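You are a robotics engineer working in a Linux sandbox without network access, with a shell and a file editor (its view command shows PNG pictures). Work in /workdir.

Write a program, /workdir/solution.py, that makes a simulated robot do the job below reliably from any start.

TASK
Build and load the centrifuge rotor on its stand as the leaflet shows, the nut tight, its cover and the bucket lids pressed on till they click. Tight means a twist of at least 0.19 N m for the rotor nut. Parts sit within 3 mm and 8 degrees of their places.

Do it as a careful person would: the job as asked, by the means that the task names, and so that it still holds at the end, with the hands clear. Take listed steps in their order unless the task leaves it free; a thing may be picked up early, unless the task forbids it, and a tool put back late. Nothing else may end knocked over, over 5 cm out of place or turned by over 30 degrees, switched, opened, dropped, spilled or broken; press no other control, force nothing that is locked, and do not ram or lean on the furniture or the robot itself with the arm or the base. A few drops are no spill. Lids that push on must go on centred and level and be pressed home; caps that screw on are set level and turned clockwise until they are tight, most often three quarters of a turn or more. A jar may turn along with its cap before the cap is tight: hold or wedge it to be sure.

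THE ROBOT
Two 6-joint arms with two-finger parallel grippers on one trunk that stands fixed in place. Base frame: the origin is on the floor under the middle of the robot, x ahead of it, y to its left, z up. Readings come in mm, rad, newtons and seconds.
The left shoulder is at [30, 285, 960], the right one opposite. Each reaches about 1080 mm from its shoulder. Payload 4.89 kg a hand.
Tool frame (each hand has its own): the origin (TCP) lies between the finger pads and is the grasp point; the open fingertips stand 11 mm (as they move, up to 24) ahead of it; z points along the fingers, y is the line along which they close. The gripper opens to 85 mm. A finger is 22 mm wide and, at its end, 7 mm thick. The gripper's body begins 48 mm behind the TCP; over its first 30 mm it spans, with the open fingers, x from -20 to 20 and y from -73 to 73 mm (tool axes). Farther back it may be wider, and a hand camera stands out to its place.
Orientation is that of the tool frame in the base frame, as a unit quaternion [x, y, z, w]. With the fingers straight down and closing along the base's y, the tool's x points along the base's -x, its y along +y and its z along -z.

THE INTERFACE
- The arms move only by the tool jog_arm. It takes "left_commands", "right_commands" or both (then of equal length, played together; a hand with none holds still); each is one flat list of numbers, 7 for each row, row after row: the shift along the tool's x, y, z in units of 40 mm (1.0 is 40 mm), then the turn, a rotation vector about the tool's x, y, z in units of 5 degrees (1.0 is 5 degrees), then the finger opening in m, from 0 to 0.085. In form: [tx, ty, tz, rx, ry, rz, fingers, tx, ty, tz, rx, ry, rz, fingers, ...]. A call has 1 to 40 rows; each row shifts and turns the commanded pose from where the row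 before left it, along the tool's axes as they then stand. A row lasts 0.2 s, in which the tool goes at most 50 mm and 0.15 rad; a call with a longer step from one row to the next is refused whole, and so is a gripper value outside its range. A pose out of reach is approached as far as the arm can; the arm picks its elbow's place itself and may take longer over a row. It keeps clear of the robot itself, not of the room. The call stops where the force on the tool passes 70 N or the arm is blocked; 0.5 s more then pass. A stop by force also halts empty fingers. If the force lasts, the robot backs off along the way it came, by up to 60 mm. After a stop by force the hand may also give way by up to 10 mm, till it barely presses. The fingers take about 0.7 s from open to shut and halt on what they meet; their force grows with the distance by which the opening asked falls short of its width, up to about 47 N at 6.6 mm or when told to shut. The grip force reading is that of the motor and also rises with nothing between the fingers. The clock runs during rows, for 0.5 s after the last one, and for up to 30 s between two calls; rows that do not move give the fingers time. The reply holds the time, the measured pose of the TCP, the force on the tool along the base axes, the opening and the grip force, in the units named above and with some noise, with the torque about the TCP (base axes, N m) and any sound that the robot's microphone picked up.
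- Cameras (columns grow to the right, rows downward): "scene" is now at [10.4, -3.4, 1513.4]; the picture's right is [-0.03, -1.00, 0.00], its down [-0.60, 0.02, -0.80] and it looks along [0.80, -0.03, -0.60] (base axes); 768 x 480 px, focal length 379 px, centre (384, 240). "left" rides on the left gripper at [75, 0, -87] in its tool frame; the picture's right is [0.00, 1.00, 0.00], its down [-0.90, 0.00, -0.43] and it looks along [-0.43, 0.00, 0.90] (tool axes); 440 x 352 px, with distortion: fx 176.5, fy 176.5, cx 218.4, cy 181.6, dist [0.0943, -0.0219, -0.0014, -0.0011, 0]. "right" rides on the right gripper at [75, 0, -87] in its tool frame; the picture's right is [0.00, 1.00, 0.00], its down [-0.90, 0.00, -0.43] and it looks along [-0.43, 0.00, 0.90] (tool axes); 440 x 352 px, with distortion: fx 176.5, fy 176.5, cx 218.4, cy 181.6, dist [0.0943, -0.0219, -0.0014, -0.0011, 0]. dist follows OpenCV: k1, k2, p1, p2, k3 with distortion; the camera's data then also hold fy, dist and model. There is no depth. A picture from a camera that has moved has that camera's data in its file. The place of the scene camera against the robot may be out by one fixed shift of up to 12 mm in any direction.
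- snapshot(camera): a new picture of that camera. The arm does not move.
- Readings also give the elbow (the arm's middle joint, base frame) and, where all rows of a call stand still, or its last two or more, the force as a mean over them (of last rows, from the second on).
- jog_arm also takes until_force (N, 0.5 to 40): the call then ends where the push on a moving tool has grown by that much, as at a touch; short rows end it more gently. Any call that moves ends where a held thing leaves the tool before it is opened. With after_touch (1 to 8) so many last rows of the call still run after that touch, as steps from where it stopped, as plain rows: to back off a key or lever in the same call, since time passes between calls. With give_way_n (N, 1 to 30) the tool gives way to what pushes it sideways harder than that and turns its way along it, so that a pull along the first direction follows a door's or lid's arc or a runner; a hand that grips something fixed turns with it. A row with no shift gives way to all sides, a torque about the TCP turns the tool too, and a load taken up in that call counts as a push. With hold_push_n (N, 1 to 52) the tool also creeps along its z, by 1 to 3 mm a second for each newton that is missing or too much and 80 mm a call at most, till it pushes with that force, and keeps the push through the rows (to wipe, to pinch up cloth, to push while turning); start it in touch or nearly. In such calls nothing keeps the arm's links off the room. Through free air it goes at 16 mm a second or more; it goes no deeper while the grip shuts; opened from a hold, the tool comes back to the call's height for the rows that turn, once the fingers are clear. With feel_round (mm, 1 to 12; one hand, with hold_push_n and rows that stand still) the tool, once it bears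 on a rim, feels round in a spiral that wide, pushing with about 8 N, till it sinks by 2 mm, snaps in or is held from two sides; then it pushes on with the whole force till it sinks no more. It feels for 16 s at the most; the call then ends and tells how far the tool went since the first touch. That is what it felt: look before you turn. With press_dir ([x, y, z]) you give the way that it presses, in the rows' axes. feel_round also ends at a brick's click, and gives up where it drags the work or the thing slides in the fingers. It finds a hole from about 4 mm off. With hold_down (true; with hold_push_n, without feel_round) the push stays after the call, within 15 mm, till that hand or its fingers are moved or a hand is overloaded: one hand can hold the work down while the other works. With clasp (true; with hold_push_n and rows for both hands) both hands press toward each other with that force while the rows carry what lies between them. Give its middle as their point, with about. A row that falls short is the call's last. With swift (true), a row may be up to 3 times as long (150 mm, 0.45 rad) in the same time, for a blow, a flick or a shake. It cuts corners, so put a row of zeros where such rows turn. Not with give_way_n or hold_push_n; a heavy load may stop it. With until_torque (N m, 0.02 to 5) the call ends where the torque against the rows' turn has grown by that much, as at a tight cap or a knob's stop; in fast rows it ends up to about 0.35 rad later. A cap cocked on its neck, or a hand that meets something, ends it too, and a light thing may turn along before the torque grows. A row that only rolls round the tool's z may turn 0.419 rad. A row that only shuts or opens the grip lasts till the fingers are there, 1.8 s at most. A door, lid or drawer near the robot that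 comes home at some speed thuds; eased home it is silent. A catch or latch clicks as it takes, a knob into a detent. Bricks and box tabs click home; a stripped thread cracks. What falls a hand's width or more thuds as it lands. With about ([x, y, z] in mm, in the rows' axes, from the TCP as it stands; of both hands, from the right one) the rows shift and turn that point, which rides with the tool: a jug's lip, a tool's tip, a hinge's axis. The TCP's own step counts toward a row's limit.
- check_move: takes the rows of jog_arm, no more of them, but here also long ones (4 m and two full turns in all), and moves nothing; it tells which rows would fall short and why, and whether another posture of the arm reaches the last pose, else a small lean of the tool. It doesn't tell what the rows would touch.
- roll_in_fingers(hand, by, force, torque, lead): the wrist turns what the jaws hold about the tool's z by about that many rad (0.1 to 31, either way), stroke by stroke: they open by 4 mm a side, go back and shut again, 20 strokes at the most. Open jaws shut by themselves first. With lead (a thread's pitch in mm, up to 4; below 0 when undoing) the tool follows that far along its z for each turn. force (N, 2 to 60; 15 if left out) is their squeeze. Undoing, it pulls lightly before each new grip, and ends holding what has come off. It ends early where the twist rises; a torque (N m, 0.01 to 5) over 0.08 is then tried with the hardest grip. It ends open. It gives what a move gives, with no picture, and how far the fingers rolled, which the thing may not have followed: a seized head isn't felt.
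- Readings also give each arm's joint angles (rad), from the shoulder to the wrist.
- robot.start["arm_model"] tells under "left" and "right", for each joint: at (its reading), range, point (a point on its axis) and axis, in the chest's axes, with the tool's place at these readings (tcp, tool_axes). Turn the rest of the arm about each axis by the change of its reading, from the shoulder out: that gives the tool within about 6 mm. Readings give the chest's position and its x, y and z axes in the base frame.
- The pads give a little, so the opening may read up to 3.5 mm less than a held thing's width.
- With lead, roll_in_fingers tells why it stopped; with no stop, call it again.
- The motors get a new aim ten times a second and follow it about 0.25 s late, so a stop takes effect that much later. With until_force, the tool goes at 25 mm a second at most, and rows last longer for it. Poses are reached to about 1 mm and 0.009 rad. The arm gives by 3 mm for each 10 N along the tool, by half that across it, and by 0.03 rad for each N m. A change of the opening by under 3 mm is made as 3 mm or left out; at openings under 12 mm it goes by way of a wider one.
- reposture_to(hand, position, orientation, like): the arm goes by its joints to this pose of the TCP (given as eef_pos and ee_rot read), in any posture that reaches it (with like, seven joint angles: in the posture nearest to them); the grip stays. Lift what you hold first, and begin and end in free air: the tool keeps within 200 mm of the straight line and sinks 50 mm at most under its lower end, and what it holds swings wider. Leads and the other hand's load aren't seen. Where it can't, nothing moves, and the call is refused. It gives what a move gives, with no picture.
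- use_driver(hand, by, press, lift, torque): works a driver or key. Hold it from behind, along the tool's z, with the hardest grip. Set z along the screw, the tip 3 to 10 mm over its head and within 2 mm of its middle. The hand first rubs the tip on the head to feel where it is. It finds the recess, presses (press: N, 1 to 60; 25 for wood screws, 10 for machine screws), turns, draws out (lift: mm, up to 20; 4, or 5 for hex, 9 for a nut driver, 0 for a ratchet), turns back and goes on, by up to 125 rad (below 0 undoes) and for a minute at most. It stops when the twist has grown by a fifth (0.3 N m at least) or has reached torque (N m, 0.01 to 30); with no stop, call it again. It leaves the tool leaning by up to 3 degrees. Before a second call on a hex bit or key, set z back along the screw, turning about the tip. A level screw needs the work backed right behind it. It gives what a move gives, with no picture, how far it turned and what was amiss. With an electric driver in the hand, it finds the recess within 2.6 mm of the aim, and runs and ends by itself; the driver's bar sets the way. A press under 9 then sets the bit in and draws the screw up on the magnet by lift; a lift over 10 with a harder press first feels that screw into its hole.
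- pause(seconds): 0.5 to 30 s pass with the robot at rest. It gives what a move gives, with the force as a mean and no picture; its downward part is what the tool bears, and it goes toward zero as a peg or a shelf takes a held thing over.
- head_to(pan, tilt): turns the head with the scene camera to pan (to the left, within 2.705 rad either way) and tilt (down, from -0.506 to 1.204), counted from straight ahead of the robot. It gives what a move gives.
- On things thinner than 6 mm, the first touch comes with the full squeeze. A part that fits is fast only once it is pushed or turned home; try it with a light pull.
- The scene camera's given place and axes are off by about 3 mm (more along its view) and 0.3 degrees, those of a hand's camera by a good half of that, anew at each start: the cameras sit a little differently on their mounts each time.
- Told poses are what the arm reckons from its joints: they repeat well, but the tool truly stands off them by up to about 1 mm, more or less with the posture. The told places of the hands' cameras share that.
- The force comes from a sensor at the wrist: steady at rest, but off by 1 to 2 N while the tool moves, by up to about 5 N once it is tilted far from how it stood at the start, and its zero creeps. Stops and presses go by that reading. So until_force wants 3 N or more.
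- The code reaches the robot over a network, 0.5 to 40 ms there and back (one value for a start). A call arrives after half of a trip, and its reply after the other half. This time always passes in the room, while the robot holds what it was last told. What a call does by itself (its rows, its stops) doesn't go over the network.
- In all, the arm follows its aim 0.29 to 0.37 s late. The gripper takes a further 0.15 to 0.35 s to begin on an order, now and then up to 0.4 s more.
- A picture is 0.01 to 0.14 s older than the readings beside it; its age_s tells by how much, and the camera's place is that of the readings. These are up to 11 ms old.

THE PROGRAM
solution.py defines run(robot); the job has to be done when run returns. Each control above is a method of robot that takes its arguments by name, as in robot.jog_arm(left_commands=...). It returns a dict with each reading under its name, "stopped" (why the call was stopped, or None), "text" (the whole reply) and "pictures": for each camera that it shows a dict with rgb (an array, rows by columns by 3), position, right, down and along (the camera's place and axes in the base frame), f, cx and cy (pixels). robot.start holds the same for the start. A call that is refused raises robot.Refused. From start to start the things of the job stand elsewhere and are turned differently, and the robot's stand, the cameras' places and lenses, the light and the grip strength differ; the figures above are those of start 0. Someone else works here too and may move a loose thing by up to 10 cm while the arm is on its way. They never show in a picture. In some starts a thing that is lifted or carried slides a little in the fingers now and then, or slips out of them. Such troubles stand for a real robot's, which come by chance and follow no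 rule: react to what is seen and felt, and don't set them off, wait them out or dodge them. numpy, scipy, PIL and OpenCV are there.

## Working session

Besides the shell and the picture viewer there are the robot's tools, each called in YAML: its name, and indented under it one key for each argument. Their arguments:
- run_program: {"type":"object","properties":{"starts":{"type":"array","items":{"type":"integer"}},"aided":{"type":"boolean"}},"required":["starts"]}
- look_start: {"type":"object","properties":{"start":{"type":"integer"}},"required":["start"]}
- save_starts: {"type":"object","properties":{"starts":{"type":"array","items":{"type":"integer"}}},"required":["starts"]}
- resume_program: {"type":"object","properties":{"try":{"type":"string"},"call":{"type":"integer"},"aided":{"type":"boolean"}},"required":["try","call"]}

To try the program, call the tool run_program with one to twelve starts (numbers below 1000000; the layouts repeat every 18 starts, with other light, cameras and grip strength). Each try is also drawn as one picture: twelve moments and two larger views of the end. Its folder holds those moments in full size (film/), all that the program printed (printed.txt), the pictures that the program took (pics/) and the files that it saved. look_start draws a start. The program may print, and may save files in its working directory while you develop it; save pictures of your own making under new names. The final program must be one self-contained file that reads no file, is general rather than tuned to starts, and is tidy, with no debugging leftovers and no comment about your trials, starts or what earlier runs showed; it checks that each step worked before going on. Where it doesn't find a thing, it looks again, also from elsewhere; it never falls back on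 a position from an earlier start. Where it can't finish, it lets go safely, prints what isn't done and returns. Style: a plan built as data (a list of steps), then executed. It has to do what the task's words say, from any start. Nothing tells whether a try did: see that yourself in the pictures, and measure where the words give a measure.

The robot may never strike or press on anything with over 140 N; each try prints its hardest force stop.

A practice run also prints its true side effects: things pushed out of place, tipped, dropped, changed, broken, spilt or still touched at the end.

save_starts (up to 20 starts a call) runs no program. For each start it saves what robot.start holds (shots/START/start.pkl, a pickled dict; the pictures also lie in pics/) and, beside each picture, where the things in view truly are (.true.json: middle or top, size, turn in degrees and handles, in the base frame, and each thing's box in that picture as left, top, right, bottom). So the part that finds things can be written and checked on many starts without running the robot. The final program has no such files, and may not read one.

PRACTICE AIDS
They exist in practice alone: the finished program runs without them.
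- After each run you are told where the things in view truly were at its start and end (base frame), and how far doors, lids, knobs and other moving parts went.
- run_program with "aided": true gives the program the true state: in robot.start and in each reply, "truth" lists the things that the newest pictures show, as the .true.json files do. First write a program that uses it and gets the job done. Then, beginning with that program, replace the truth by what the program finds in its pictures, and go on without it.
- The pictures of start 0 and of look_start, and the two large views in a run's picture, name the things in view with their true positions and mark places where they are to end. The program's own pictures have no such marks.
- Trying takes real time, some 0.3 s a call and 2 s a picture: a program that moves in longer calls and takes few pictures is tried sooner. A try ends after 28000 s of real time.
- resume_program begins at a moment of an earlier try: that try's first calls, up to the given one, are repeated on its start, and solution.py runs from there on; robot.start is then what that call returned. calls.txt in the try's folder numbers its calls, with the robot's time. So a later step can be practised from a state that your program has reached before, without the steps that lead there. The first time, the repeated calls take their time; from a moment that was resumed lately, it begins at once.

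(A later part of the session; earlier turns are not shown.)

```bash
cd /workdir && cat src/10_geometry.py src/20_parts.py
```

```text
import copy
import itertools
import math
import re
from collections import Counter
from contextlib import suppress
from dataclasses import dataclass, replace
from functools import lru_cache

import cv2
import numpy as np
from scipy.ndimage import map_coordinates
from scipy.spatial import ConvexHull
from scipy.spatial.transform import Rotation

# ------------------------------------------------------------------ geometry
# Lengths are in mm and angles in degrees. A pose is a 4 x 4 matrix.

UP = np.array([0.0, 0.0, 1.0])


def pose(at=(0, 0, 0), turn=(0, 0, 0)):
    """The pose with its origin at `at`, turned by the rotation vector `turn`."""
    m = np.eye(4)
    m[:3, :3] = cv2.Rodrigues(np.radians(np.asarray(turn, float)))[0]
    m[:3, 3] = at
    return m


def upright(at, yaw=0.0):
    return pose(at, (0, 0, yaw))


def spun(m, by):
    """The pose, turned about its own z axis."""
    return m @ pose(turn=(0, 0, by))


def inverse(m):
    out = np.eye(4)
    out[:3, :3] = m[:3, :3].T
    out[:3, 3] = -m[:3, :3].T @ m[:3, 3]
    return out


def apply(m, points):
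    return np.asarray(points, float) @ m[:3, :3].T + m[:3, 3]


def shifted(m, by):
    out = m.copy()
    out[:3, 3] += by
    return out


def turn_between(a, b):
    """The rotation vector, in a's axes, that turns pose a into pose b."""
    return Rotation.from_matrix(a[:3, :3].T @ b[:3, :3]).as_rotvec(degrees=True)


def yaw_of(m):
    return math.degrees(math.atan2(m[1, 0], m[0, 0]))


def tilt_of(m):
    return math.degrees(math.acos(np.clip(m[2, 2], -1, 1)))


def is_standing(m):
    return tilt_of(m) <= 3


def is_leaning(m):
    return 3 < tilt_of(m) < 60


def wrap(angle, period=360.0):
    return (angle + period / 2) % period - period / 2


def norm(v):
    return float(np.linalg.norm(v))


def circle(radius, z, n=48):
    a = np.arange(n) * 2 * np.pi / n
    return np.stack([radius * np.cos(a), radius * np.sin(a), np.full(n, float(z))], -1)


def lathe(*profile):
    """Corners of a round convex body, from (radius, height) pairs."""
    return np.vstack([circle(r, z) for r, z in profile])


def block(xs, ys, zs):
    return np.array([[x, y, z] for x in xs for y in ys for z in zs], float)


def subdivide(ring, longest=6.0):
    """The closed line through these corners, with no piece longer than `longest`."""
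    sides = np.roll(ring, -1, 0) - ring
    pieces = np.ceil(np.linalg.norm(sides, axis=1) / longest).clip(1).astype(int)
    which = np.repeat(np.arange(len(ring)), pieces)
    share = (np.arange(len(which)) - (np.cumsum(pieces) - pieces)[which]) / pieces[which]
    return ring[which] + sides[which] * share[:, None]


class Solid:
    """A convex body. `tone` names the colour channel in which its outline shows."""

    def __init__(self, corners, tone=None):
        self.corners = np.asarray(corners, float)
        self.tone = tone
        hull = ConvexHull(self.corners)
        self.planes = np.unique(hull.equations.round(4), axis=0)
        self.faces = self.corners[hull.simplices]

    def crosses(self, eye, points, grow, reach=1.0):
        """Whether the sight lines to the points, `reach` times as long, pass through the body."""
        start = self.planes[:, :3] @ eye + self.planes[:, 3] - grow
        rate = (points - eye) @ self.planes[:, :3].T
        rate[np.abs(rate) < 1e-9] = 1e-9
        t = -start / rate
        enter = np.where(rate < 0, t, 0).max(-1)
        leave = np.where(rate > 0, t, np.inf).min(-1)
        return enter < np.minimum(leave, reach)


class Shape:
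    """Convex solids, with closed lines on them as (corners, tone).

    A crease has that tone within it, a band has it above.
    """

    def __init__(self, solids, creases=(), bands=()):
        self.solids, self.creases, self.bands = list(solids), list(creases), list(bands)
        self.corners = np.vstack([s.corners for s in self.solids])
        points = np.vstack([subdivide(face) for solid in self.solids for face in solid.faces])
        self.surface = points[np.unique(np.rint(points / 6), axis=0, return_index=True)[1]]


def posts_at(at, posts):
    """Obstacles are upright posts, as rows of x, y, top and radius. This moves them to a pose."""
    posts = np.array(posts, float)
    return np.column_stack([apply(at, posts[:, :3]), posts[:, 3]])


def posts_under(points):
    """Thin posts that reach up to these points."""
    points = points[np.argsort(-points[:, 2])]
    tops = points[np.unique(np.rint(points[:, :2] / 8), axis=0, return_index=True)[1]]
    return np.column_stack([tops, np.full(len(tops), 5)])


def distances(points, posts):
    """How far each point lies beside, and how far above, each post."""
    apart = points[:, None] - posts[:, :3]
    return np.hypot(apart[..., 0], apart[..., 1]) - posts[:, 3], apart[..., 2]


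def clearance(points, posts):
    return float(np.maximum(*distances(points, posts)).min(initial=math.inf))


def rise_over(points, posts, gap):
    """How far the points have to rise, or may sink, to pass over the posts with this gap."""
    beside, above = distances(points, posts)
    return float(np.where(beside < gap, gap - above, -math.inf).max())


# --------------------------------------------------------------------- parts
# A part's frame has its origin in the middle of its foot and z along its axis.

def trunnion(y0, y1):
    return np.vstack([circle(3.5, y, 16)[:, [0, 2, 1]] + [0, 0, PIN_HEIGHT] for y in (y0, y1)])


def fork_arm(side, quarter):
    """One arm of a rotor fork, as the solids before and behind its notch."""
    ys = (side * 23.5, side * 31.5)
    turn = upright((0, 0, 0), 90 * quarter)
    pieces = [block((31.5, 59), ys, (0, 22)),
              block((59, 72), ys, (0, 10)),
              np.vstack([block((70.5, 82), ys, (5, 18)), block((73, 77), ys, (0, 22))])]
    return [Solid(apply(turn, piece)) for piece in pieces]


def fork_top(side, quarter):
    y0, y1 = sorted((side * 23.5, side * 31.5))
    return apply(upright((0, 0, 0), 90 * quarter), [[31.5, y0, 22], [58.5, y0, 22], [58.5, y1, 22], [31.5, y1, 22]])


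def square(half, z):
    return np.array([[half, half, z], [-half, half, z], [-half, -half, z], [half, -half, z]], float)


PIN_HEIGHT = 56.4
FORK_ARMS = [(side, quarter) for side in (-1, 1) for quarter in range(4)]

STAND = Shape(
    [Solid(np.vstack([square(80.1, 0), square(80.1, 8), square(79.1, 9)]), "dark"),
     Solid(lathe((22.2, 9), (22.2, 15))), Solid(lathe((14.2, 9), (14.2, 66))),
     Solid(block((-7, 7), (-7, 7), (66, 80))), Solid(lathe((4, 66), (4, 113), (3, 114)), "any")],
    [(circle(22.2, 15.2), "light"), (circle(14.2, 66), "any")])
ROTOR = Shape(
    [Solid(block((-31.5, 31.5), (-31.5, 31.5), (0, 22))), Solid(lathe((18, 22), (18, 31), (17, 32)))]
    + [solid for arm in FORK_ARMS for solid in fork_arm(*arm)],
    [(circle(4.6, 32), "dark"), (circle(17.5, 31.8), "any"), (square(31.5, 22), "any")]
    + [(fork_top(*arm), "any") for arm in FORK_ARMS])
WASHER = Shape([Solid(lathe((15.5, 0), (16, 1), (16, 5), (15.2, 6)), "yellow")])
NUT = Shape([Solid(lathe((15, 0), (15, 13)), "any"), Solid(lathe((11.2, 13), (11.2, 20), (10.4, 21)), "any")],
            [(circle(4.2, 21), "dark"), (circle(4.2, 0), "dark")]
            + [(circle(*rim), "any") for rim in ((11, 20.6), (11.4, 13.1), (14.8, 13), (14.6, 0))])
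COVER = Shape([Solid(lathe((14.5, 0), (14.5, 11.5), (13, 13)), "red")], [(circle(11.9, 0), "dark")])
BUCKET = Shape(
    [Solid(lathe((20.5, 0), (22, 2), (22.4, 67.8)), "dark"), Solid(lathe((20.2, 67.8), (20.2, 77), (19.5, 78)), "dark"),
     Solid(trunnion(22, 31)), Solid(trunnion(-22, -31))],
    [(circle(18.8, 78), "dark")])
BUCKET_MOUTH = Shape([Solid(lathe((20.2, 68), (20.2, 78)))], [(circle(18.2, 78), "dark")])
PINS = Shape([Solid(lathe((22.4, 0), (22.4, 67.8))), Solid(lathe((20.2, 67.8), (20.2, 78))),
              Solid(trunnion(22, 31), "any"), Solid(trunnion(-22, -31), "any")])
SLEEVE = Shape([Solid(lathe((16.4, 0), (17.4, 1.5), (17.4, 38)), "yellow"),
                Solid(lathe((20.3, 38), (20.3, 46.5)), "yellow")],
               [(circle(14.6, 46.5), "dark"), (circle(14.6, 0), "dark")])
TUBE_CAP = Solid(lathe((14.7, 92), (14.7, 104), (13.8, 105)), "green")
TUBE = Shape([Solid(lathe((5.5, 0), (13.8, 16), (13.8, 92))), TUBE_CAP])
BARE_TUBE = Shape([Solid(lathe((4.6, 0), (12.8, 16), (12.8, 79.5)), "dark"), TUBE_CAP])
LID = Shape([Solid(lathe((24, 0), (24, 47), (23.5, 47.7)), "any")],
            [(circle(23.8, 47.5), "blue"), (circle(21, 0), "any")],
            [(circle(24, 5.7), "light")] * 3)  # only the band tells a lid's ends apart, so it counts threefold


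STAND_POSTS = [(0, 0, 7, 80), (0, 0, 15, 22), (0, 0, 66, 14.5), (0, 0, 80, 10), (0, 0, 114, 4)] + [
    (*corner, 8) for corner in subdivide(square(73, 7), 10)]
ROTOR_POSTS = [(0, 0, 22, 31.5), (0, 0, 32, 18)] + [
    (*apply(upright((0, 0, 0), 90 * quarter), (along, side * 27.5, 22)), 4.5)
    for side, quarter in FORK_ARMS for along in range(20, 81, 6)]
# The leaflet leans back behind the stand.
LEAFLET_POSTS = [(220 + back, aside, 1.4 * back + 10, 20) for back in range(10, 190, 25) for aside in range(-330, 331, 30)]
# Where a fallen part may rest by the stand: the height, and how near to and how far from the spindle.
STAND_LEVELS = ((0, 72, 135), (9, 25, 80), (88, 20, 85))
RACK_POSTS = [(0, 0, 38, 38)]
FORK_RADIUS = 66.0
PITCH = 1.25  # of the spindle's thread
CARRY_GAP = 15.0  # between a hand, with what it holds, and all that it passes
HOVER = 14.0  # over the entry to its seat, where a part is lined up


@dataclass(frozen=True, eq=False)
class Kind:
    name: str
    shape: Shape
    posts: list         # the room that it takes up
    count: int
    mark: tuple         # round mark on top that gives it away: tone, inner and outer radius, radius around
    colour: tuple       # tone and least value of that tone on the mark
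    patch: tuple        # that gives it away when it lies on its side: least value of that tone, radius, height
    width: float        # between the finger pads
    grip_height: float  # of the fingertips over its foot
    leans: tuple        # that the tool may have
    lift: float         # how far straight up it may have to go, before it can be carried off
    seat: float         # height of its foot over the stand's foot, when fitted
    entry: float        # how far above that it begins to go in
    tilts: tuple = ()   # at which it comes to rest when it has fallen over
    onto: str = None    # the part in a fork that it has to meet
    period: float = 0   # turn after which it looks the same; 0 if it is round
    raised: float = 0   # height of its foot over the bench, if it stands in a rack
    short: float = -4   # how far above its seat the hand stops lowering it
    enough: float = 9   # how near to its seat it has to get before it is let go

    @property
    def height(self):
        return self.shape.corners[:, 2].max()

    @property
    def bare(self):
        """Its shape as seen in the open. Of a tube in a rack or a sleeve only the cap is sure to show."""
        return BARE_TUBE if self.shape is TUBE else self.shape

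    @property
    def seated(self):
        """Its shape as seen on the stand. A bucket's sides do not show against the stand's plate."""
        return BUCKET_MOUTH if self.shape is BUCKET else self.shape

    def middle(self, at):
        return apply(at, UP * self.height / 2)

    def resting(self, ground, tilt, yaw=0.0):
        """Its pose with its middle over a place on the ground, and its top tilted toward `yaw`."""
        at = pose(turn=(0, tilt, 0)) @ pose(UP * -self.height / 2)
        return upright(ground - UP * apply(at, self.shape.corners)[:, 2].min(), yaw) @ at


STEEP, LEANING = (0, 3, 6, 10, 14, 18), (8, 12, 16, 20, 24, 28, 32, 36, 40)
KINDS = {kind.name: kind for kind in (
    Kind("rotor", ROTOR, ROTOR_POSTS, 1, ("dark", 0, 4.6, 10), ("dark", -0.65), None,
         width=63, grip_height=3, leans=STEEP, lift=45, seat=66, entry=48, period=90, enough=11),
    Kind("washer", WASHER, [(0, 0, 6, 16)], 1, ("yellow", 6, 15, 22), ("yellow", 0.04), None,
         width=32, grip_height=1, leans=STEEP, lift=45, seat=98, entry=16),
    Kind("nut", NUT, [(0, 0, 21, 15)], 1, ("dark", 0, 4.2, 9), ("dark", -0.65), (-0.95, 18, 10),
         width=30, grip_height=2.5, leans=(0,), lift=45, seat=104.3, entry=8, tilts=(90, 121), enough=10.5),
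    Kind("cover", COVER, [(0, 0, 13, 14.5)], 1, ("red", 0, 14, 20), ("red", 0.2), (0.1, 15, 6.5),
         width=29, grip_height=2, leans=STEEP, lift=45, seat=118, entry=7.5, tilts=(90,), enough=5.5),
    Kind("bucket", BUCKET, [(0, 0, 78, 22.5), (0, 27, 60, 4.5), (0, -27, 60, 4.5)], 4,
         ("dark", 0, 18, 27), ("dark", -0.3), (-0.52, 42, 39),
         width=44.8, grip_height=61.8, leans=LEANING, lift=85, seat=22, entry=66, tilts=(90,),
         period=180, short=6.5, enough=10.5),
    Kind("sleeve", SLEEVE, [(0, 0, 46.5, 20.3)], 4, ("yellow", 15, 20, 27), ("yellow", 0.25), (0.15, 30, 23),
         width=40.6, grip_height=33, leans=LEANING, lift=60, seat=62, entry=38, tilts=(86,),
         onto="bucket", short=6, enough=16),
    Kind("tube", TUBE, [(0, 0, 105, 14.7)], 4, ("green", 0, 14, 20), ("green", 0.1), (0.1, 15, 100),
         width=29.4, grip_height=88, leans=LEANING, lift=112, seat=27, entry=81, tilts=(89,), onto="sleeve", raised=4),
    Kind("lid", LID, [(0, 0, 47.7, 24)], 4, ("blue", 0, 23, 31), ("blue", 0.05), (0.03, 33, 24),
         width=48, grip_height=20, leans=LEANING, lift=60, seat=90, entry=42, tilts=(90,), onto="sleeve"),
)}


def fingertip(opening):
    """How far the fingertips stand ahead of the TCP at this opening."""
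    return -32.5 + math.sqrt(56.5 ** 2 - (opening / 2 - 6.5) ** 2)


@lru_cache(maxsize=None)
def gripper(opening):
    """The gripper with its camera, in the tool's frame and a little oversize."""
    half, tip = opening / 2, fingertip(opening)
    solids = [Solid(block((-22, 22), (-38, 38), (-90, -48))), Solid(lathe((38, -150), (38, -62))),
              Solid(block((30, 100), (-20, 20), (-135, -90)))]
    for s in (-1, 1):
        solids += [Solid(block((-11, 11), (s * half, s * (half + 8)), (tip, tip - 38))),
                   Solid(np.vstack([block((-8, 8), (s * half, s * (half + 11)), (tip - 10,)),
                                    block((-8, 8), (s * half, s * (half + 15)), (tip - 38,))])),
                   Solid(np.vstack([block((-19, 19), (s * (half + 2), s * (half + 16)), (tip - 36,)),
                                    block((-19, 19), (s * (half + 2), s * (half + 30)), (tip - 52,)),
                                    block((-19, 19), (s * 12, s * max(half + 30, 52)), (-75,))]))]
    return Shape(solids)


FINGERTIPS = Shape(
    [Solid(block((-10.5, 8.5), (s * 42.6, s * 51.1), (10.6, -25.5)), "dark") for s in (-1, 1)]
    + [Solid(np.vstack([block((-3.6, 9.7), (s * 44.6, s * 53.7), (-3, -25.5)),
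                        block((-3.6, 9.7), (s * 44.6, s * 51), (0.9,))]), "dark") for s in (-1, 1)])
```

```bash
cd /workdir && cat src/30_vision.py
```

```text
# -------------------------------------------------------------------- vision

TONES = {
    "dark": (-0.36, -0.40, -0.24),
    "light": (0.36, 0.40, 0.24),
    "yellow": (0.5, 0.4, -0.9),
    "red": (1.0, -0.7, -0.3),
    "green": (-0.7, 1.0, -0.3),
    "blue": (-0.7, -0.5, 1.2),
}


class View:
    """A picture, white-balanced on the bench, with its camera's lens and pose."""

    def __init__(self, picture):
        rgb = np.asarray(picture["rgb"], np.float32)
        level = rgb.mean(-1)
        plain = (level >= np.percentile(level, 60)) & (np.ptp(rgb, axis=-1) <= 0.25 * level)
        self.rgb = rgb / np.median(rgb[plain] if plain.any() else rgb.reshape(-1, 3), axis=0).clip(20)
        self.smooth = cv2.GaussianBlur(self.rgb, (0, 0), 0.7)
        u, _, vt = np.linalg.svd(np.array([picture[k] for k in ("right", "down", "along")], float).T)
        self.told = pose(picture["position"])
        self.told[:3, :3] = u @ vt
        self.pose = self.told
        self.focal = np.array([picture["f"], picture.get("fy", picture["f"])], float)
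        self.centre = np.array([picture["cx"], picture["cy"]], float)
        self.dist = np.array(picture.get("dist", np.zeros(5)), float)
        self.size = np.array(rgb.shape[1::-1])
        self.free = np.ones(rgb.shape[:2], np.uint8)
        self.screens = []

    @property
    def eye(self):
        return self.pose[:3, 3]

    def bend(self, xy):
        k1, k2, p1, p2, k3 = self.dist
        x, y = xy[..., 0], xy[..., 1]
        r2 = x * x + y * y
        rc = np.minimum(r2, 3.0)
        gain = 1 + rc * (k1 + rc * (k2 + rc * k3))
        return np.stack([x * gain + 2 * p1 * x * y + p2 * (rc + 2 * np.minimum(x * x, 3)),
                         y * gain + 2 * p2 * x * y + p1 * (rc + 2 * np.minimum(y * y, 3))], -1)

    def pixels(self, local):
        """Pixels of points that are given in the camera's frame."""
        return self.bend(local[..., :2] / np.maximum(local[..., 2:], 1.0)) * self.focal + self.centre

    def project(self, points):
        return self.pixels(apply(inverse(self.pose), points))

    def on_level(self, pixels, z):
        """Where the sight lines through these pixels meet the height z."""
        goal = (np.asarray(pixels, float) - self.centre) / self.focal
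        xy = goal.copy()
        for _ in range(12):
            xy += 0.9 * (goal - self.bend(xy))
        ray = np.concatenate([xy, np.ones_like(xy[..., :1])], -1) @ self.pose[:3, :3].T
        return self.eye + ray * (z - self.eye[2]) / np.minimum(ray[..., 2:], -1e-3)

    def shows(self, pixels, border=2):
        inside = ((pixels >= border) & (pixels <= self.size - 1 - border)).all(-1)
        at = np.clip(np.rint(pixels), 0, self.size - 1).astype(int)
        return inside & (self.free[at[..., 1], at[..., 0]] > 0)

    def colours(self, pixels, image=None):
        image = self.smooth if image is None else image
        where = [pixels[..., 1], pixels[..., 0]]
        return np.stack([map_coordinates(image[..., c], where, order=1, mode="nearest") for c in range(3)], -1)

    def outline(self, local):
        """Indices of the corners on a convex body's outline, clockwise in the picture."""
        flat = local[:, :2] / np.maximum(local[:, 2:], 1.0)
        return cv2.convexHull(flat.astype(np.float32), returnPoints=False)[:, 0]

    def mask(self, shape, at, grow=0):
        """The pixels that a shape covers."""
        out = np.zeros_like(self.free)
        for solid in shape.solids:
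            local = apply(inverse(self.pose) @ at, solid.corners)
            if (local[:, 2] > 5).all():
                polygon = np.rint(self.pixels(subdivide(local[self.outline(local)])).clip(-2000, 2000) * 8)
                cv2.fillPoly(out, [polygon.astype(np.int32)], 1, shift=3)
        kernel = cv2.getStructuringElement(cv2.MORPH_ELLIPSE, (2 * abs(grow) + 1,) * 2)
        return (cv2.dilate if grow > 0 else cv2.erode)(out, kernel)

    def without(self, placed, grow=3):
        """This view, less the pixels that are covered by these pairs of shape and pose."""
        out = copy.copy(self)
        for shape, at in placed:
            out.free = out.free & (1 - self.mask(shape, at, grow))
        return out

    def behind(self, placed):
        """This view, less what is hidden behind these pairs of shape and pose."""
        out = copy.copy(self)
        out.screens = self.screens + placed
        return out


def edge_points(view, shape, at, spacing=2.0):
    """Visible points on a shape's edges: their places in the shape, pixels, normals and tones."""
    to_camera = inverse(view.pose) @ at
    eye = inverse(to_camera)[:3, 3]
    lines = [(s.corners[view.outline(apply(to_camera, s.corners))], s.tone, k)
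             for k, s in enumerate(shape.solids) if s.tone]
    lines += [(corners[::-1] if eye[2] > corners[0, 2] else corners, tone, -1) for corners, tone in shape.creases]
    lines += [(corners[::-1], tone, -1) for corners, tone in shape.bands]
    found = []
    for corners, tone, owner in lines:
        ring = np.vstack([subdivide(corners), corners[:1]])
        run = np.r_[0, np.cumsum(np.linalg.norm(np.diff(view.pixels(apply(to_camera, ring)), axis=0), axis=1))]
        marks = (np.arange(spacing / 2, min(run[-1], 4000), spacing) + np.array([[0], [-1.5], [1.5]])) % max(run[-1], 1)
        points = np.stack([np.interp(marks, run, ring[:, c]) for c in range(3)], -1)
        found.append((points, np.tile([*TONES.get(tone, (0, 0, 0)), owner], (1, marks.shape[1], 1))))
    points, tags = (np.concatenate(column, axis=1) for column in zip(*found))
    local = apply(to_camera, points)
    pixels = view.pixels(local)
    tangent = pixels[2] - pixels[1]
    length = np.linalg.norm(tangent, axis=1)
    normals = tangent[:, ::-1] * [1, -1] / length.clip(1e-6)[:, None]
    points, pixels, tones, owners = points[0], pixels[0], tags[0, :, :3], tags[0, :, 3]
    keep = view.shows(pixels) & (local[0, :, 2] > 10) & (length > 2.5)
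    for k, solid in enumerate(shape.solids):
        outlines = (0.3, np.inf) if solid.tone else (0.0, 1.0)
        for rival, (grow, reach) in ((owners < 0, (-0.3, 1.0)), ((owners >= 0) & (owners != k), outlines)):
            test = keep & rival
            if test.any():
                keep[test] = ~solid.crosses(eye, points[test], grow, reach)
    for screen, stands in view.screens:
        to_screen = inverse(stands) @ at
        for solid in screen.solids:
            keep[keep] = ~solid.crosses(apply(to_screen, eye), apply(to_screen, points[keep]), 1.0, 0.98)
    return points[keep], pixels[keep], normals[keep], tones[keep]


def find_edges(view, pixels, normals, tones, span):
    """For each point, how far out along its normal the nearest clear edge lies, and its strength."""
    step = 0.5
    offsets = np.arange(-span - 1.5, span + 1.51, step)
    line = pixels[:, None] + offsets[None, :, None] * normals[:, None]
    side = normals[:, None, ::-1] * [1, -1]
    profile = sum(view.colours(line + k * side) for k in (-1, 0, 1)) / 3
    fall = (profile[:, :-4] - profile[:, 4:]) / 2
    plain = ~tones.any(-1)
    strength = np.where(plain[:, None], np.linalg.norm(fall, axis=-1) / 1.7, (fall * tones[:, None]).sum(-1))
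    before, here, after = strength[:, :-2], strength[:, 1:-1], strength[:, 2:]
    offsets = offsets[3:-3]
    peaks = np.where((here >= before) & (here > after), here, 0) * view.shows(line[:, 3:-3], 1)
    best = np.argmax(peaks * np.exp(-(offsets / span) ** 2), axis=1)
    pick = np.arange(len(best)), best
    bow = np.minimum(before[pick] - 2 * here[pick] + after[pick], -1e-6)
    return offsets[best] + step * np.clip((before[pick] - after[pick]) / (2 * bow), -1, 1), peaks[pick].clip(0)


@dataclass
class Fit:
    """Fitted values, and for each shape which of its edge points bear them out."""
    values: np.ndarray
    borne: list

    def support(self, which=slice(None)):
        borne = np.concatenate(self.borne[which])
        return float(borne.mean()) if len(borne) >= 8 else 0.0


def fit_edges(layout, spread, spans=(6, 3, 2, 1.5), start=None):
    """Fits the values for which shapes lie on the edges in their pictures.

    layout(values) lists (view, camera pose, shape, shape's pose); `spread` is how far from zero
    each value is expected to lie.
    """
    spread = np.asarray(spread, float)
    values = np.zeros(len(spread)) if start is None else np.array(start, float)
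    for span in spans:
        seen = []
        for view, camera, shape, at in layout(values):
            view.pose = camera
            points, pixels, normals, tones = edge_points(view, shape, at)
            offsets, strength = find_edges(view, pixels, normals, tones, span)
            seen.append((points, normals, pixels + offsets[:, None] * normals, strength))
        strength = np.concatenate([s[3] for s in seen])
        trust = np.clip((strength - 0.008) / 0.04, 0, 1)

        def misses(v):
            return np.concatenate([((view.pixels(apply(inverse(camera) @ at, points)) - goal) * normals).sum(-1)
                                   for (view, camera, _, at), (points, normals, goal, _) in zip(layout(v), seen)])

        miss = misses(values)
        slope = np.stack([(misses(values + 0.01 * e) - miss) / 0.01 for e in np.eye(len(values))], -1)
        change = np.zeros(len(values))
        for width in np.geomspace(span / 2, max(0.35, span / 6), 6):
            weight = trust / (1 + ((miss + slope @ change) / width) ** 2) ** 2 / 0.5 ** 2
            normal = slope.T @ (slope * weight[:, None]) + np.diag(spread ** -2)
            change = -np.linalg.solve(normal, slope.T @ (weight * miss) + values / spread ** 2)
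        values = values + change
        miss = miss + slope @ change
    return Fit(values, np.split((np.abs(miss) < 0.9) & (strength > 0.015), np.cumsum([len(s[0]) for s in seen])[:-1]))


def best_shift(view, shape, at, shifts):
    """Of these shifts of a shape, the one that lays its edges on the strongest edges in the picture."""
    points, _, normals, tones = edge_points(view, shape, at, 3.0)
    if not len(points):
        return shifts[0] * 0, 0.0
    pixels = view.project(apply(at, points)[None] + shifts[:, None])
    fall = (view.colours(pixels - normals) - view.colours(pixels + normals)) / 2
    strength = np.where(tones.any(-1), (fall * tones).sum(-1), np.linalg.norm(fall, axis=-1) / 1.7)
    scores = (np.tanh(strength / 0.06) * view.shows(pixels)).mean(-1)
    return shifts[np.argmax(scores)], float(scores.max())


def grid(*spans):
    """All shifts on a grid, from one (half width, step) for each axis."""
    axes = [np.arange(-half, half + step / 2, step) for half, step in spans]
    return np.stack(np.meshgrid(*axes, indexing="ij"), -1).reshape(-1, len(axes))


def from_above(view, centre, half, scale):
    """The picture laid out on the level plane through `centre`: colours, what is seen, and places."""
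    steps = np.arange(-half, half + scale / 2, scale)
    places = centre + np.stack(np.meshgrid(steps, steps, [0.0], indexing="ij"), -1)[:, :, 0]
    local = apply(inverse(view.pose), places)
    pixels = view.pixels(local)
    seen = view.shows(pixels, 1) & (local[..., 2] > 20)
    maps = pixels.astype(np.float32)
    return cv2.remap(view.smooth, maps[..., 0], maps[..., 1], cv2.INTER_LINEAR), seen, places


def spots(view, mark, centre, half, most=8):
    """Places where a round mark stands out from the ring around it, the clearest first."""
    tone, inner, outer, around = mark
    scale = max(1.0, outer / 8)
    colours, seen, places = from_above(view, centre, half, scale)
    channel = (colours @ np.float32(TONES[tone])) * seen
    n = math.ceil(around / scale)
    radius = np.hypot(*np.mgrid[-n:n + 1, -n:n + 1]) * scale
    means = []
    for kernel in ((radius >= inner) & (radius < outer), (radius > outer + 1) & (radius <= around)):
        kernel = np.float32(kernel) / kernel.sum()
        share, total = (cv2.filter2D(np.float32(a), -1, kernel, borderType=cv2.BORDER_CONSTANT) for a in (seen, channel))
        means.append(np.where(share > 0.6, total / share.clip(0.1), np.nan))
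    contrast = np.nan_to_num(means[0] - means[1]).astype(np.float32)
    peaks = (contrast >= cv2.dilate(contrast, np.ones((2 * n + 1,) * 2))) & (contrast > 0.04)
    return places[peaks][np.argsort(-contrast[peaks])[:most]]
```

```bash
cd /workdir && cat src/35_finding.py
```

```text
# ------------------------------------------------------------ finding things

STILL = np.zeros((1, 3))


@dataclass
class Sighting:
    pose: np.ndarray
    support: float
    count: int

    @property
    def weight(self):
        """How far the share of fitting edge points stands out from chance."""
        return (self.support - 0.35) * math.sqrt(self.count)

    @property
    def sure(self):
        return self.weight >= 3 or self.support >= 0.72


def fit_resting(view, shape, guess, turn=1e-3):
    """Fits a shape that rests near the guessed pose, and may be turned by about `turn` from it."""
    middle, ground = apply(guess, shape.corners.mean(0)), apply(guess, shape.corners)[:, 2].min()
    lean = 8 if is_leaning(guess) else 1e-3

    def place(v):
        at = pose(middle + v[:3], v[3:]) @ shifted(guess, -middle)
        return shifted(at, UP * (ground + v[2] - apply(at, shape.corners)[:, 2].min()))

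    fit = fit_edges(lambda v: [(view, view.pose, shape, place(v))], [8, 8, 0.4, lean, lean, turn], (3, 2, 1.5))
    return Sighting(place(fit.values), fit.support(), len(fit.borne[0]))


def pin_shine(view, at, height):
    """How brightly something like a pair of pins stands out on a lying bucket, this far from its foot."""
    points = np.array([circle(27.5, height + off, 120) for off in (0, -7, 7)])
    pixels = view.project(apply(at, points))
    level = view.colours(pixels).mean(-1)
    clear = view.shows(pixels).all(0) & (np.abs(points[0, :, 0]) < 20.5)
    clear &= ~BUCKET.solids[0].crosses(apply(inverse(at), view.eye), points[0], 0)
    return float(((level[0] - level[1:].max(0)).clip(0) * clear).reshape(2, -1).sum(0).max())


def looks_hollow(view, at):
    """Whether the upper end of a cover is much darker in its middle than on its rim."""
    top = upright((*at[:2, 3], apply(at, COVER.corners)[:, 2].max()))
    middle, rim = (np.median(view.colours(view.project(apply(top, circle(radius, 0))))[:, 0]) for radius in (7, 13))
    return middle < 0.78 * rim


def fit_part(view, kind, guess, turn=1e-3):
    """Fits a loose part. It fits the worse for signs that it is really the other way round."""
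    tilt = tilt_of(guess)
    sighting = fit_resting(view, kind.shape if is_standing(guess) else kind.bare, guess, turn)
    if kind.shape is BUCKET and tilt > 60:
        right, wrong = (pin_shine(view, sighting.pose, height) for height in (PIN_HEIGHT, kind.height - PIN_HEIGHT))
        sighting.support -= np.clip(2 * (wrong - right - 0.03), 0, 0.3)
    if kind.shape is COVER and abs(tilt - 90) > 70 and looks_hollow(view, sighting.pose) != (tilt > 90):
        sighting.support -= 0.6
    return sighting


def has_colour(view, kind, at):
    _, inner, outer, _ = kind.mark
    tone, least = kind.colour
    pixels = view.project(apply(at, circle((inner + outer) / 2, kind.height, 24)))
    pixels = pixels[view.shows(pixels, 1)]
    return len(pixels) >= 10 and np.median(view.colours(pixels) @ TONES[tone]) > least


def best_turn(view, shape, at, turns):
    """The pose, turned about its own axis by the one of these turns that fits the picture best."""
    return max((at @ pose(turn=(0, 0, turn)) for turn in turns), key=lambda p: best_shift(view, shape, p, STILL)[1])


def turn_to_pins(view, at, turns):
    """A bucket's pose, turned to where its pins show."""
    rough = best_turn(view, PINS, at, turns)
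    fit = fit_edges(lambda v: [(view, view.pose, PINS, rough @ pose(turn=(0, 0, v[0])))], [3], (2, 1.5))
    return rough @ pose(turn=(0, 0, fit.values[0]))


def find_parts(view, kind, centre, half):
    """Parts of this kind that stand on the bench within `half` of `centre`, the surest first."""
    found = []
    for top in spots(view, kind.mark, centre + UP * (kind.raised + kind.height), half, kind.count + 10):
        guess = upright(top - UP * kind.height)
        if not has_colour(view, kind, guess):
            continue
        if kind.shape is ROTOR:
            sighting = fit_resting(view, ROTOR, best_turn(view, ROTOR, guess, range(0, 90, 2)), 10)
        else:
            shift, _ = best_shift(view, kind.shape, guess, grid((8, 1), (8, 1), (0, 1)))
            sighting = fit_part(view, kind, shifted(guess, shift))
        if sighting.count >= 20 and sighting.support >= 0.5 and has_colour(view, kind, sighting.pose):
            if kind.shape is BUCKET:
                sighting.pose = turn_to_pins(view, sighting.pose, range(0, 180, 3))
            found.append(sighting)
    return sorted(found, key=lambda s: -s.support)


def find_leaning(view, kind, centre, half):
    """Tall parts of this kind that lean on something."""
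    poses = [kind.resting(centre, tilt, yaw) for tilt in (12, 28) for yaw in range(0, 360, 30)]
    tops = [apply(at, UP * kind.height) for at in poses]
    shifts = grid((6, 2), (6, 2), (0, 1))
    for pixel in view.project(spots(view, kind.mark, centre + UP * kind.height, half, 3)):
        guesses = [shifted(at, view.on_level(pixel, top[2]) - top) for at, top in zip(poses, tops)]
        if has_colour(view, kind, guesses[0]):
            fits = [fit_part(view, kind, shifted(guess, best_shift(view, kind.bare, guess, shifts)[0])) for guess in guesses]
            sighting = max(fits, key=lambda s: s.weight)
            if sighting.count >= 20 and sighting.support >= 0.5:
                yield sighting


def has_patch(view, kind, at):
    least, radius, height = kind.patch
    pixels = view.project(apply(at, UP * height) + circle(radius / 3, 0, 12))
    pixels = pixels[view.shows(pixels, 1)]
    return len(pixels) >= 6 and np.percentile(view.colours(pixels) @ TONES[kind.colour[0]], 70) > least


def find_inverted(view, kind, centre, half):
    """Parts of this kind that stand on their head."""
    for top in spots(view, kind.mark, centre + UP * kind.height, half, kind.count + 4):
        guess = pose(top, (0, 180, 0))
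        if has_patch(view, kind, guess):
            shift, _ = best_shift(view, kind.shape, guess, grid((10, 1), (10, 1), (0, 1)))
            yield fit_part(view, kind, shifted(guess, shift))


def find_lying(view, kind, centre, half, tilt):
    """Parts of this kind that lie on their side, each both ways round."""
    _, radius, height = kind.patch
    lying = kind.resting(centre, tilt)
    patch, shape = apply(lying, UP * height), kind.bare
    shifts = grid((radius // 4 * 2 + 4, 2), (radius // 4 * 2 + 4, 2), (0, 1))
    yaws = np.linspace(0, 360, 24 + int(kind.height / 5) * 2, endpoint=False)
    for spot in spots(view, (kind.colour[0], 0, radius, 1.3 * radius), patch, half, kind.count + 8):
        guesses = [upright(spot, yaw) @ shifted(lying, -patch) for yaw in yaws]
        if has_patch(view, kind, guesses[0]):
            tries = [best_shift(view, shape, guess, shifts) for guess in guesses]
            first = max(range(len(tries)), key=lambda k: tries[k][1])
            for k in (first, first - len(tries) // 2):
                yield fit_part(view, kind, shifted(guesses[k], tries[k][0]), 10)


def find_fallen(view, kind, centre, half):
    sightings = [sighting for tilt in kind.tilts for sighting in find_lying(view, kind, centre, half, tilt)]
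    if kind.patch and kind.height < 50:
        sightings += find_inverted(view, kind, centre, half)
    return [s for s in sightings if s.count >= 30 and s.support >= 0.5 and has_patch(view, kind, s.pose)
            and view.shows(view.project(apply(s.pose, kind.shape.surface))).mean() > 0.7]


def find_near(view, kind, at):
    """A part that is still about where it was."""
    stands = is_standing(at)
    guess = shifted(at, best_shift(view, kind.shape if stands else kind.bare, at, grid((5, 1), (5, 1), (0, 1)))[0])
    sighting = fit_part(view, kind, guess, 1e-3 if stands and kind.shape is not ROTOR else 4)
    sighting.pose[2, 3] = at[2, 3]
    coloured = has_colour(view, kind, sighting.pose) if stands else has_patch(view, kind, sighting.pose)
    found = [sighting] if sighting.count >= 20 and sighting.support >= 0.5 and (coloured or sighting.weight > 5) else []
    if is_leaning(at):
        ground = np.append(kind.middle(at)[:2], apply(at, kind.shape.corners)[:, 2].min())
        found += [s for s in find_leaning(view, kind, ground, 70) if norm(kind.middle(s.pose) - kind.middle(at)) < 20]
    return found


def find_stand(view, centre, half):
    """The stand, by its dark blue base plate."""
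    colours, seen, places = from_above(view, centre + UP * 9, half, 4.0)
    navy = np.float32((colours[..., 2] > 1.2 * colours[..., 0]) & (colours[..., 2] < 0.8) & seen)
    share = cv2.blur(navy, (40, 40))
    guess = upright(places[np.unravel_index(np.argmax(share), share.shape)] - UP * 9)
    if share.max() < 0.3:
        return None
    shifts = grid((24, 2), (24, 2), (0, 1))
    tries = [(turned, *best_shift(view, STAND, turned, shifts))
             for turned in (guess @ pose(turn=(0, 0, turn)) for turn in range(-45, 45, 3))]
    turned, shift, _ = max(tries, key=lambda t: t[2])
    sighting = fit_resting(view, STAND, shifted(turned, shift), 5)
    return sighting if sighting.support >= 0.35 else None


def fingers_in(views, mount):
    """A view that shows only the open fingertips, before the lightest ground that these views give."""
    view = copy.copy(views[0])
    view.smooth = np.max([v.smooth for v in views], axis=0)
    view.pose = mount
    row = round(view.project([0, 0, fingertip(OPEN)])[1])
    view.free = np.zeros_like(view.free)
    view.free[row - 22:row + 30] = 1
    return view


def calibrate(views, mount, stand):
    """Fits a hand camera's pose on the tool, and the stand's pose, to views of the stand and the fingertips."""
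    fingers = fingers_in(views, mount)
    mount = shifted(mount, -best_shift(fingers, FINGERTIPS, np.eye(4), grid((6, 0.75), (6, 0.75), (6, 1.5)))[0])
    for view in views:
        view.pose = view.tool @ mount
    stand = shifted(stand, np.median([best_shift(v, STAND, stand, grid((24, 1.5), (24, 1.5), (6, 3)))[0] for v in views], 0))

    def unpack(v):
        return shifted(mount, v[:3]) @ pose(turn=v[3:6]), shifted(stand, v[6:9]) @ pose(turn=(0, 0, v[9]))

    def layout(v):
        camera, place = unpack(v)
        return [(fingers, camera, FINGERTIPS, np.eye(4))] + [
            (view, view.tool @ camera, STAND, shifted(place, v[10 + 3 * k:13 + 3 * k])) for k, view in enumerate(views)]

    fit = fit_edges(layout, [3] * 3 + [0.4] * 3 + [10] * 3 + [3] + [0.8] * 3 * len(views), (6, 4, 3, 2, 1.5))
    return (*unpack(fit.values), fit.support())


def fit_held(view, kind, shape, grip, spread, spans):
    """Fits a part in the fingers; its pose is in the tool's frame."""
    about = pose(UP * fingertip(kind.width))

    def place(v):
        return about @ pose(v[:3], v[3:]) @ inverse(about) @ grip

    fit = fit_edges(lambda v: [(view, view.pose, shape, view.tool @ place(v))], spread, spans)
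    return Sighting(place(fit.values), fit.support(), len(fit.borne[0]))
```

```bash
cd /workdir && cat src/40_hand.py src/45_holds.py
```

```text
# ---------------------------------------------------------------------- arms

FINGERS_DOWN = pose(turn=(0, 180, 0))
CAMERA_IN_TOOL = np.array([75.0, 0.0, -87.0])
OPEN = 85.0
WRIST_RADIUS = 65.0


class Trouble(Exception):
    """Something did not go as it should."""


def tool_pose(at, heading, lean):
    """Fingers down and leaning toward `heading`, closing along a level line."""
    return upright(at, heading) @ pose(turn=(0, -lean, 0)) @ FINGERS_DOWN


def heading_of(tool):
    return math.degrees(math.atan2(-tool[0, 1], tool[1, 1]))


def lean_of(tool):
    return 180 - tilt_of(tool)


def viewpoint(target, distance, heading, lean, off_axis=10.0):
    """The tool pose whose camera sees the target, `off_axis` degrees further from the fingers."""
    tool = tool_pose((0, 0, 0), heading, lean)
    a = math.radians(25.4 - off_axis)
    return shifted(tool, target - apply(tool, CAMERA_IN_TOOL + distance * np.array([-math.sin(a), 0, math.cos(a)])))


def between(a, b, step, turn):
    """Tool poses from a (left out) to b along a straight line. The heading never swings through the rear."""
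    shift, swing = b[:3, 3] - a[:3, 3], heading_of(b) - heading_of(a)
    rest = turn_between(upright((0, 0, 0), swing) @ a, b)
    n = max(1, math.ceil(norm(shift) / step), math.ceil((abs(swing) + norm(rest)) / turn))
    return [upright(a[:3, 3] + shift * k / n, swing * k / n) @ shifted(a, -a[:3, 3]) @ pose(turn=rest * k / n)
            for k in range(1, n + 1)]


class Hand:
    """One arm with its gripper and camera. Moves are reckoned from the measured pose."""

    def __init__(self, robot, side, clicks):
        self.robot, self.side, self.clicks = robot, side, clicks
        self.mirror = np.array([1, 1 if side == "left" else -1, 1])
        self.shoulder = np.add(robot.start["chest position"], robot.start["arm_model"][side]["point"][0])
        self.home = tool_pose(self.shoulder + self.mirror * [390, 30, 290], 0, 0)
        self.read(robot.start)
        self.mount = inverse(self.pose) @ View(robot.start["pictures"][side]).pose
        self.asked = min(self.opening, OPEN)
        self.load = None

    def read(self, reply):
        self.pose = pose(reply[self.side + "_eef_pos"], Rotation.from_quat(reply[self.side + "_ee_rot"]).as_rotvec(True))
        self.opening = reply[self.side + "_opening"]
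        self.force = np.array(reply[self.side + "_wrist_force"])
        self.stopped = reply["stopped"]

    def call(self, control, **arguments):
        reply = getattr(self.robot, control)(**arguments)
        self.read(reply)
        for line in reply["text"].splitlines():
            self.clicks += re.findall(r"snap|pop", line) if line.startswith("heard") else []

    @property
    def place(self):
        return self.pose[:3, 3]

    @property
    def parked(self):
        return norm(self.place - self.home[:3, 3]) < 20

    @property
    def holds(self):
        return self.load and self.opening > self.load.hold.width / 2 and "left the tool" not in (self.stopped or "")

    def posture(self, tool):
        """What the arm has to spare at a pose (mm of stretch, or degrees of a joint), and where its wrist joints are."""
        x, z = tool[:3, 0] * self.mirror, tool[:3, 2] * self.mirror
        wrist = (tool[:3, 3] - self.shoulder) * self.mirror - 242 * z
        out = math.sqrt(max(wrist[0] ** 2 + wrist[1] ** 2 - 134 ** 2, 1.0))
        pan = pose(turn=(0, 0, math.degrees(math.atan2(wrist[1], wrist[0]) + math.atan2(134, out))))[:3, :3]
        x, z = x @ pan, z @ pan
        bend, pitch = math.degrees(math.acos(np.clip(-z[1], -1, 1))), math.atan2(-z[0], -z[2])
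        link = 100 * np.array([-math.cos(pitch), 0, math.sin(pitch)])
        stretch = math.hypot(out + link[0], wrist[2] + link[2])
        x = (pose(turn=(-bend, 0, 0)) @ pose(turn=(0, -math.degrees(pitch), 0)))[:3, :3] @ x
        roll = math.degrees(math.atan2(x[2], -x[0]))
        joints = self.shoulder + self.mirror * (wrist + np.array([0 * link, link, link + [0, 134, 0]]) @ pan.T)
        return min(816.5 - stretch, stretch - 300, 170 - abs(roll), 70 - abs(bend - 90)), joints

    def slack(self, tool):
        return self.posture(tool)[0]

    def within_reach(self, tool):
        """The pose, drawn in toward the shoulder as far as the arm needs it."""
        inward = (self.shoulder - tool[:3, 3]) * [1, 1, 0]
        choices = (shifted(tool, inward / norm(inward) * by) for by in range(0, 150, 2))
        return next((choice for choice in choices if self.slack(choice) >= 3), tool)

    def bearing(self, place):
        return math.degrees(math.atan2(*(place - self.shoulder)[1::-1]))

    def jog(self, poses, still=2, **options):
        """One row to each pose, then rows at rest. Tells whether all of them ran."""
        rows, last = [], self.pose
        for tool in list(poses) + [None] * still:
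            tool = last if tool is None else tool
            rows.append([*(inverse(last) @ tool)[:3, 3] / 40, *turn_between(last, tool) / 5, self.asked / 1000])
            last = tool
        for first in range(0, len(rows), 40):
            flat = [float(v) for row in rows[first:first + 40] for v in row]
            self.call("jog_arm", **{self.side + "_commands": flat}, **options)
            if self.load and not self.holds:
                raise Trouble("it has slipped out of the fingers")
            if self.stopped:
                return False
        return True

    def move(self, *waypoints, step=35.0, turn=6.0, still=2, **options):
        poses = [self.pose]
        for waypoint in waypoints:
            poses += between(poses[-1], waypoint, step, turn)
        return self.jog(poses[1:], still, **options)

    def rise(self, by, step=8.0):
        self.move(self.within_reach(shifted(self.pose, UP * by)), step=step)

    def trim(self, goal):
        """Takes out what the arm is left off its goal in free air."""
        for _ in range(2):
            if norm(goal[:3, 3] - self.place) > 0.8 or norm(turn_between(self.pose, goal)) > 0.5:
                self.move(goal, step=5)

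    def push_down(self, force, poses=(), rows=10):
        self.jog(poses, rows, hold_push_n=force, press_dir=[float(v) for v in -self.pose[2, :3]])

    def set_fingers(self, opening):
        self.asked = float(np.clip(opening, 0, OPEN))
        self.jog([], still=1)

    def close_on(self, hold, leeway=3):
        """Shuts the fingers, and opens them again unless they meet something of the right width."""
        self.set_fingers(0)
        if abs(self.opening - hold.width + 0.5) > leeway:
            self.set_fingers(hold.opening)
        return not self.asked

    def look(self):
        view = View(self.robot.snapshot(camera=self.side)["pictures"][self.side])
        view.pose = self.pose @ self.mount
        view.tool = self.pose
        return view.without([(gripper(round(self.opening)), self.pose)])


# ------------------------------------------------------------- holding parts

@dataclass(frozen=True, eq=False)
class Hold:
    """A way to hold a part: the tool's pose in the part's frame, and the width between the pads."""
    tool: np.ndarray
    width: float

    @property
    def opening(self):
        """With this the fingers pass over the part."""
        return min(OPEN, round(self.width) + 16)


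def end_hold(end, width, height, lean):
    """From one end, with the fingertips `height` short of the other and the part's axis running through the pads."""
    across = math.copysign(min(abs(lean) / 3, width / 5.5), lean)
    height += (11 - abs(across)) * math.sin(math.radians(abs(lean)))
    return Hold(end @ tool_pose(UP * height, 0, lean) @ pose((-across, 0, -fingertip(width))), width)


def top_holds(kind, leans):
    return [end_hold(np.eye(4), kind.width, kind.grip_height, lean) for lean in leans]


def all_holds(kind):
    """From the top, from the foot and from the side, for a part that has to be moved or turned over first."""
    if kind.shape is ROTOR:
        return top_holds(kind, kind.leans)
    foot = kind.shape.corners[kind.shape.corners[:, 2] <= 20]
    width = 2 * np.hypot(foot[:, 0], foot[:, 1]).max()
    leans = (-58, -52, -46, -30, -15, 0, 15, 30, 36, 42)
    return (top_holds(kind, leans)
            + [end_hold(pose(UP * kind.height, (0, 180, 0)), width, max(kind.height - 20, 2), lean) for lean in leans]
            + [Hold(tool_pose(UP * min(kind.height / 2, 25), 0, lean) @ pose(UP * (7 - fingertip(width))), width)
               for lean in (-110, -90, -70, 70, 90, 110)])


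def headroom(tool, hold, points):
    """How far the tool has to rise for its fingertips to be clear of these points."""
    tips = apply(tool, block((-11, 11), (-hold.opening / 2, hold.opening / 2), (fingertip(hold.width),)))
    return UP * (points[:, 2].max() - tips[:, 2].min() + 22)


@dataclass(eq=False)
class Thing:
    kind: Kind
    pose: np.ndarray
    state: str            # "unsure", "loose", "held" or "fitted"
    weight: float = 0     # of the best sighting of it
    support: float = 0
    studied: bool = False  # whether it has been looked at from the side, where it now is
    mishaps: int = 0

    @property
    def place(self):
        return self.pose[:3, 3]

    @property
    def middle(self):
        return self.kind.middle(self.pose)

    @property
    def stands(self):
        return is_standing(self.pose)

    @property
    def racked(self):
        return bool(self.kind.raised) and self.stands and self.state == "loose"

    @property
    def vague(self):
        """Whether it takes a look from the side to tell which way it points."""
        return not self.studied and (self.kind.shape is BUCKET or not self.stands)

    @property
    def points(self):
        return apply(self.pose, self.kind.shape.surface)

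    @property
    def posts(self):
        if not self.stands:
            return posts_under(self.points)
        return posts_at(self.pose, self.kind.posts + RACK_POSTS * self.racked)


@dataclass(eq=False)
class Move:
    """How a hand takes a thing and brings it to a goal."""
    hand: Hand
    thing: Thing
    hold: Hold
    spin: float         # of the hold about the thing's axis
    goal: np.ndarray
    setting: np.ndarray  # the tool's pose at the goal
    merit: float
    grip: np.ndarray = None   # the thing's pose in the tool's frame, as last seen
    taken: np.ndarray = None  # the same, as seen just after it was lifted or had slid

    @property
    def taking(self):
        return spun(self.thing.pose, self.spin) @ self.hold.tool

    @property
    def headroom(self):
        """Over the thing at its goal."""
        return headroom(self.setting, self.hold, apply(self.goal, self.thing.kind.shape.corners))


@dataclass(eq=False)
class Shove:
    """How shut fingertips slide a thing along."""
    hand: Hand
    start: np.ndarray
    shift: np.ndarray
    presses: bool  # whether they drag it by its top, rather than push it

    @property
    def path(self):
        """In along the fingers, across, and out again."""
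        end, back = shifted(self.start, self.shift), pose(UP * -100)
        return [self.start @ back, self.start, end, end @ back]


def shove_start(points, way, level, heading, lean):
    """Shut fingertips behind these points and `level` over the lowest, or else, with no level, on top of them."""
    tool, low, high = tool_pose((0, 0, 0), heading, lean), points.min(0), points.max(0)
    fingers = apply(tool, grid((11, 11), (8, 8), (20, 2)) + UP * (fingertip(0) - 20))
    rise = (low[2] + level if level else high[2] + 4) - fingers[:, 2].min()
    tips = fingers[fingers[:, 2] + rise < high[2] + 4.5]
    over = ((low + high) / 2 - tips.mean(0)) * [1, 1, 0]
    ahead = (points @ way).min() - ((tips + over) @ way).max() - 5 if level else np.ptp(points @ way) / 7
    return shifted(tool, UP * rise + over + way * ahead)


def shove_starts(thing, shift):
    """Where a shove can start, and whether it presses.

    A bucket is hooked by its mouth. Only what neither tips nor rolls is dragged by its top.
    """
    kind, points, way = thing.kind, thing.points, shift / norm(shift)
    headings = range(-150, 151, 15)
    if kind.shape is BUCKET and tilt_of(thing.pose) < 45:
        for heading, lean in itertools.product(range(0, 360, 15), (0, 8)):
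            yield thing.pose @ tool_pose(UP * (kind.height - 20), heading, lean) @ pose(UP * -fingertip(0)), False
        return
    steady = thing.stands and kind.height < kind.width or abs(way @ thing.pose[:3, 2]) > 0.95
    for level in [None] if steady else [3, 12]:
        for heading, lean in itertools.product(headings, (-72, -60, -45, -30, 0, 15, 30, 38, 46, 52)):
            yield shove_start(points, way, level, heading, lean), steady
```

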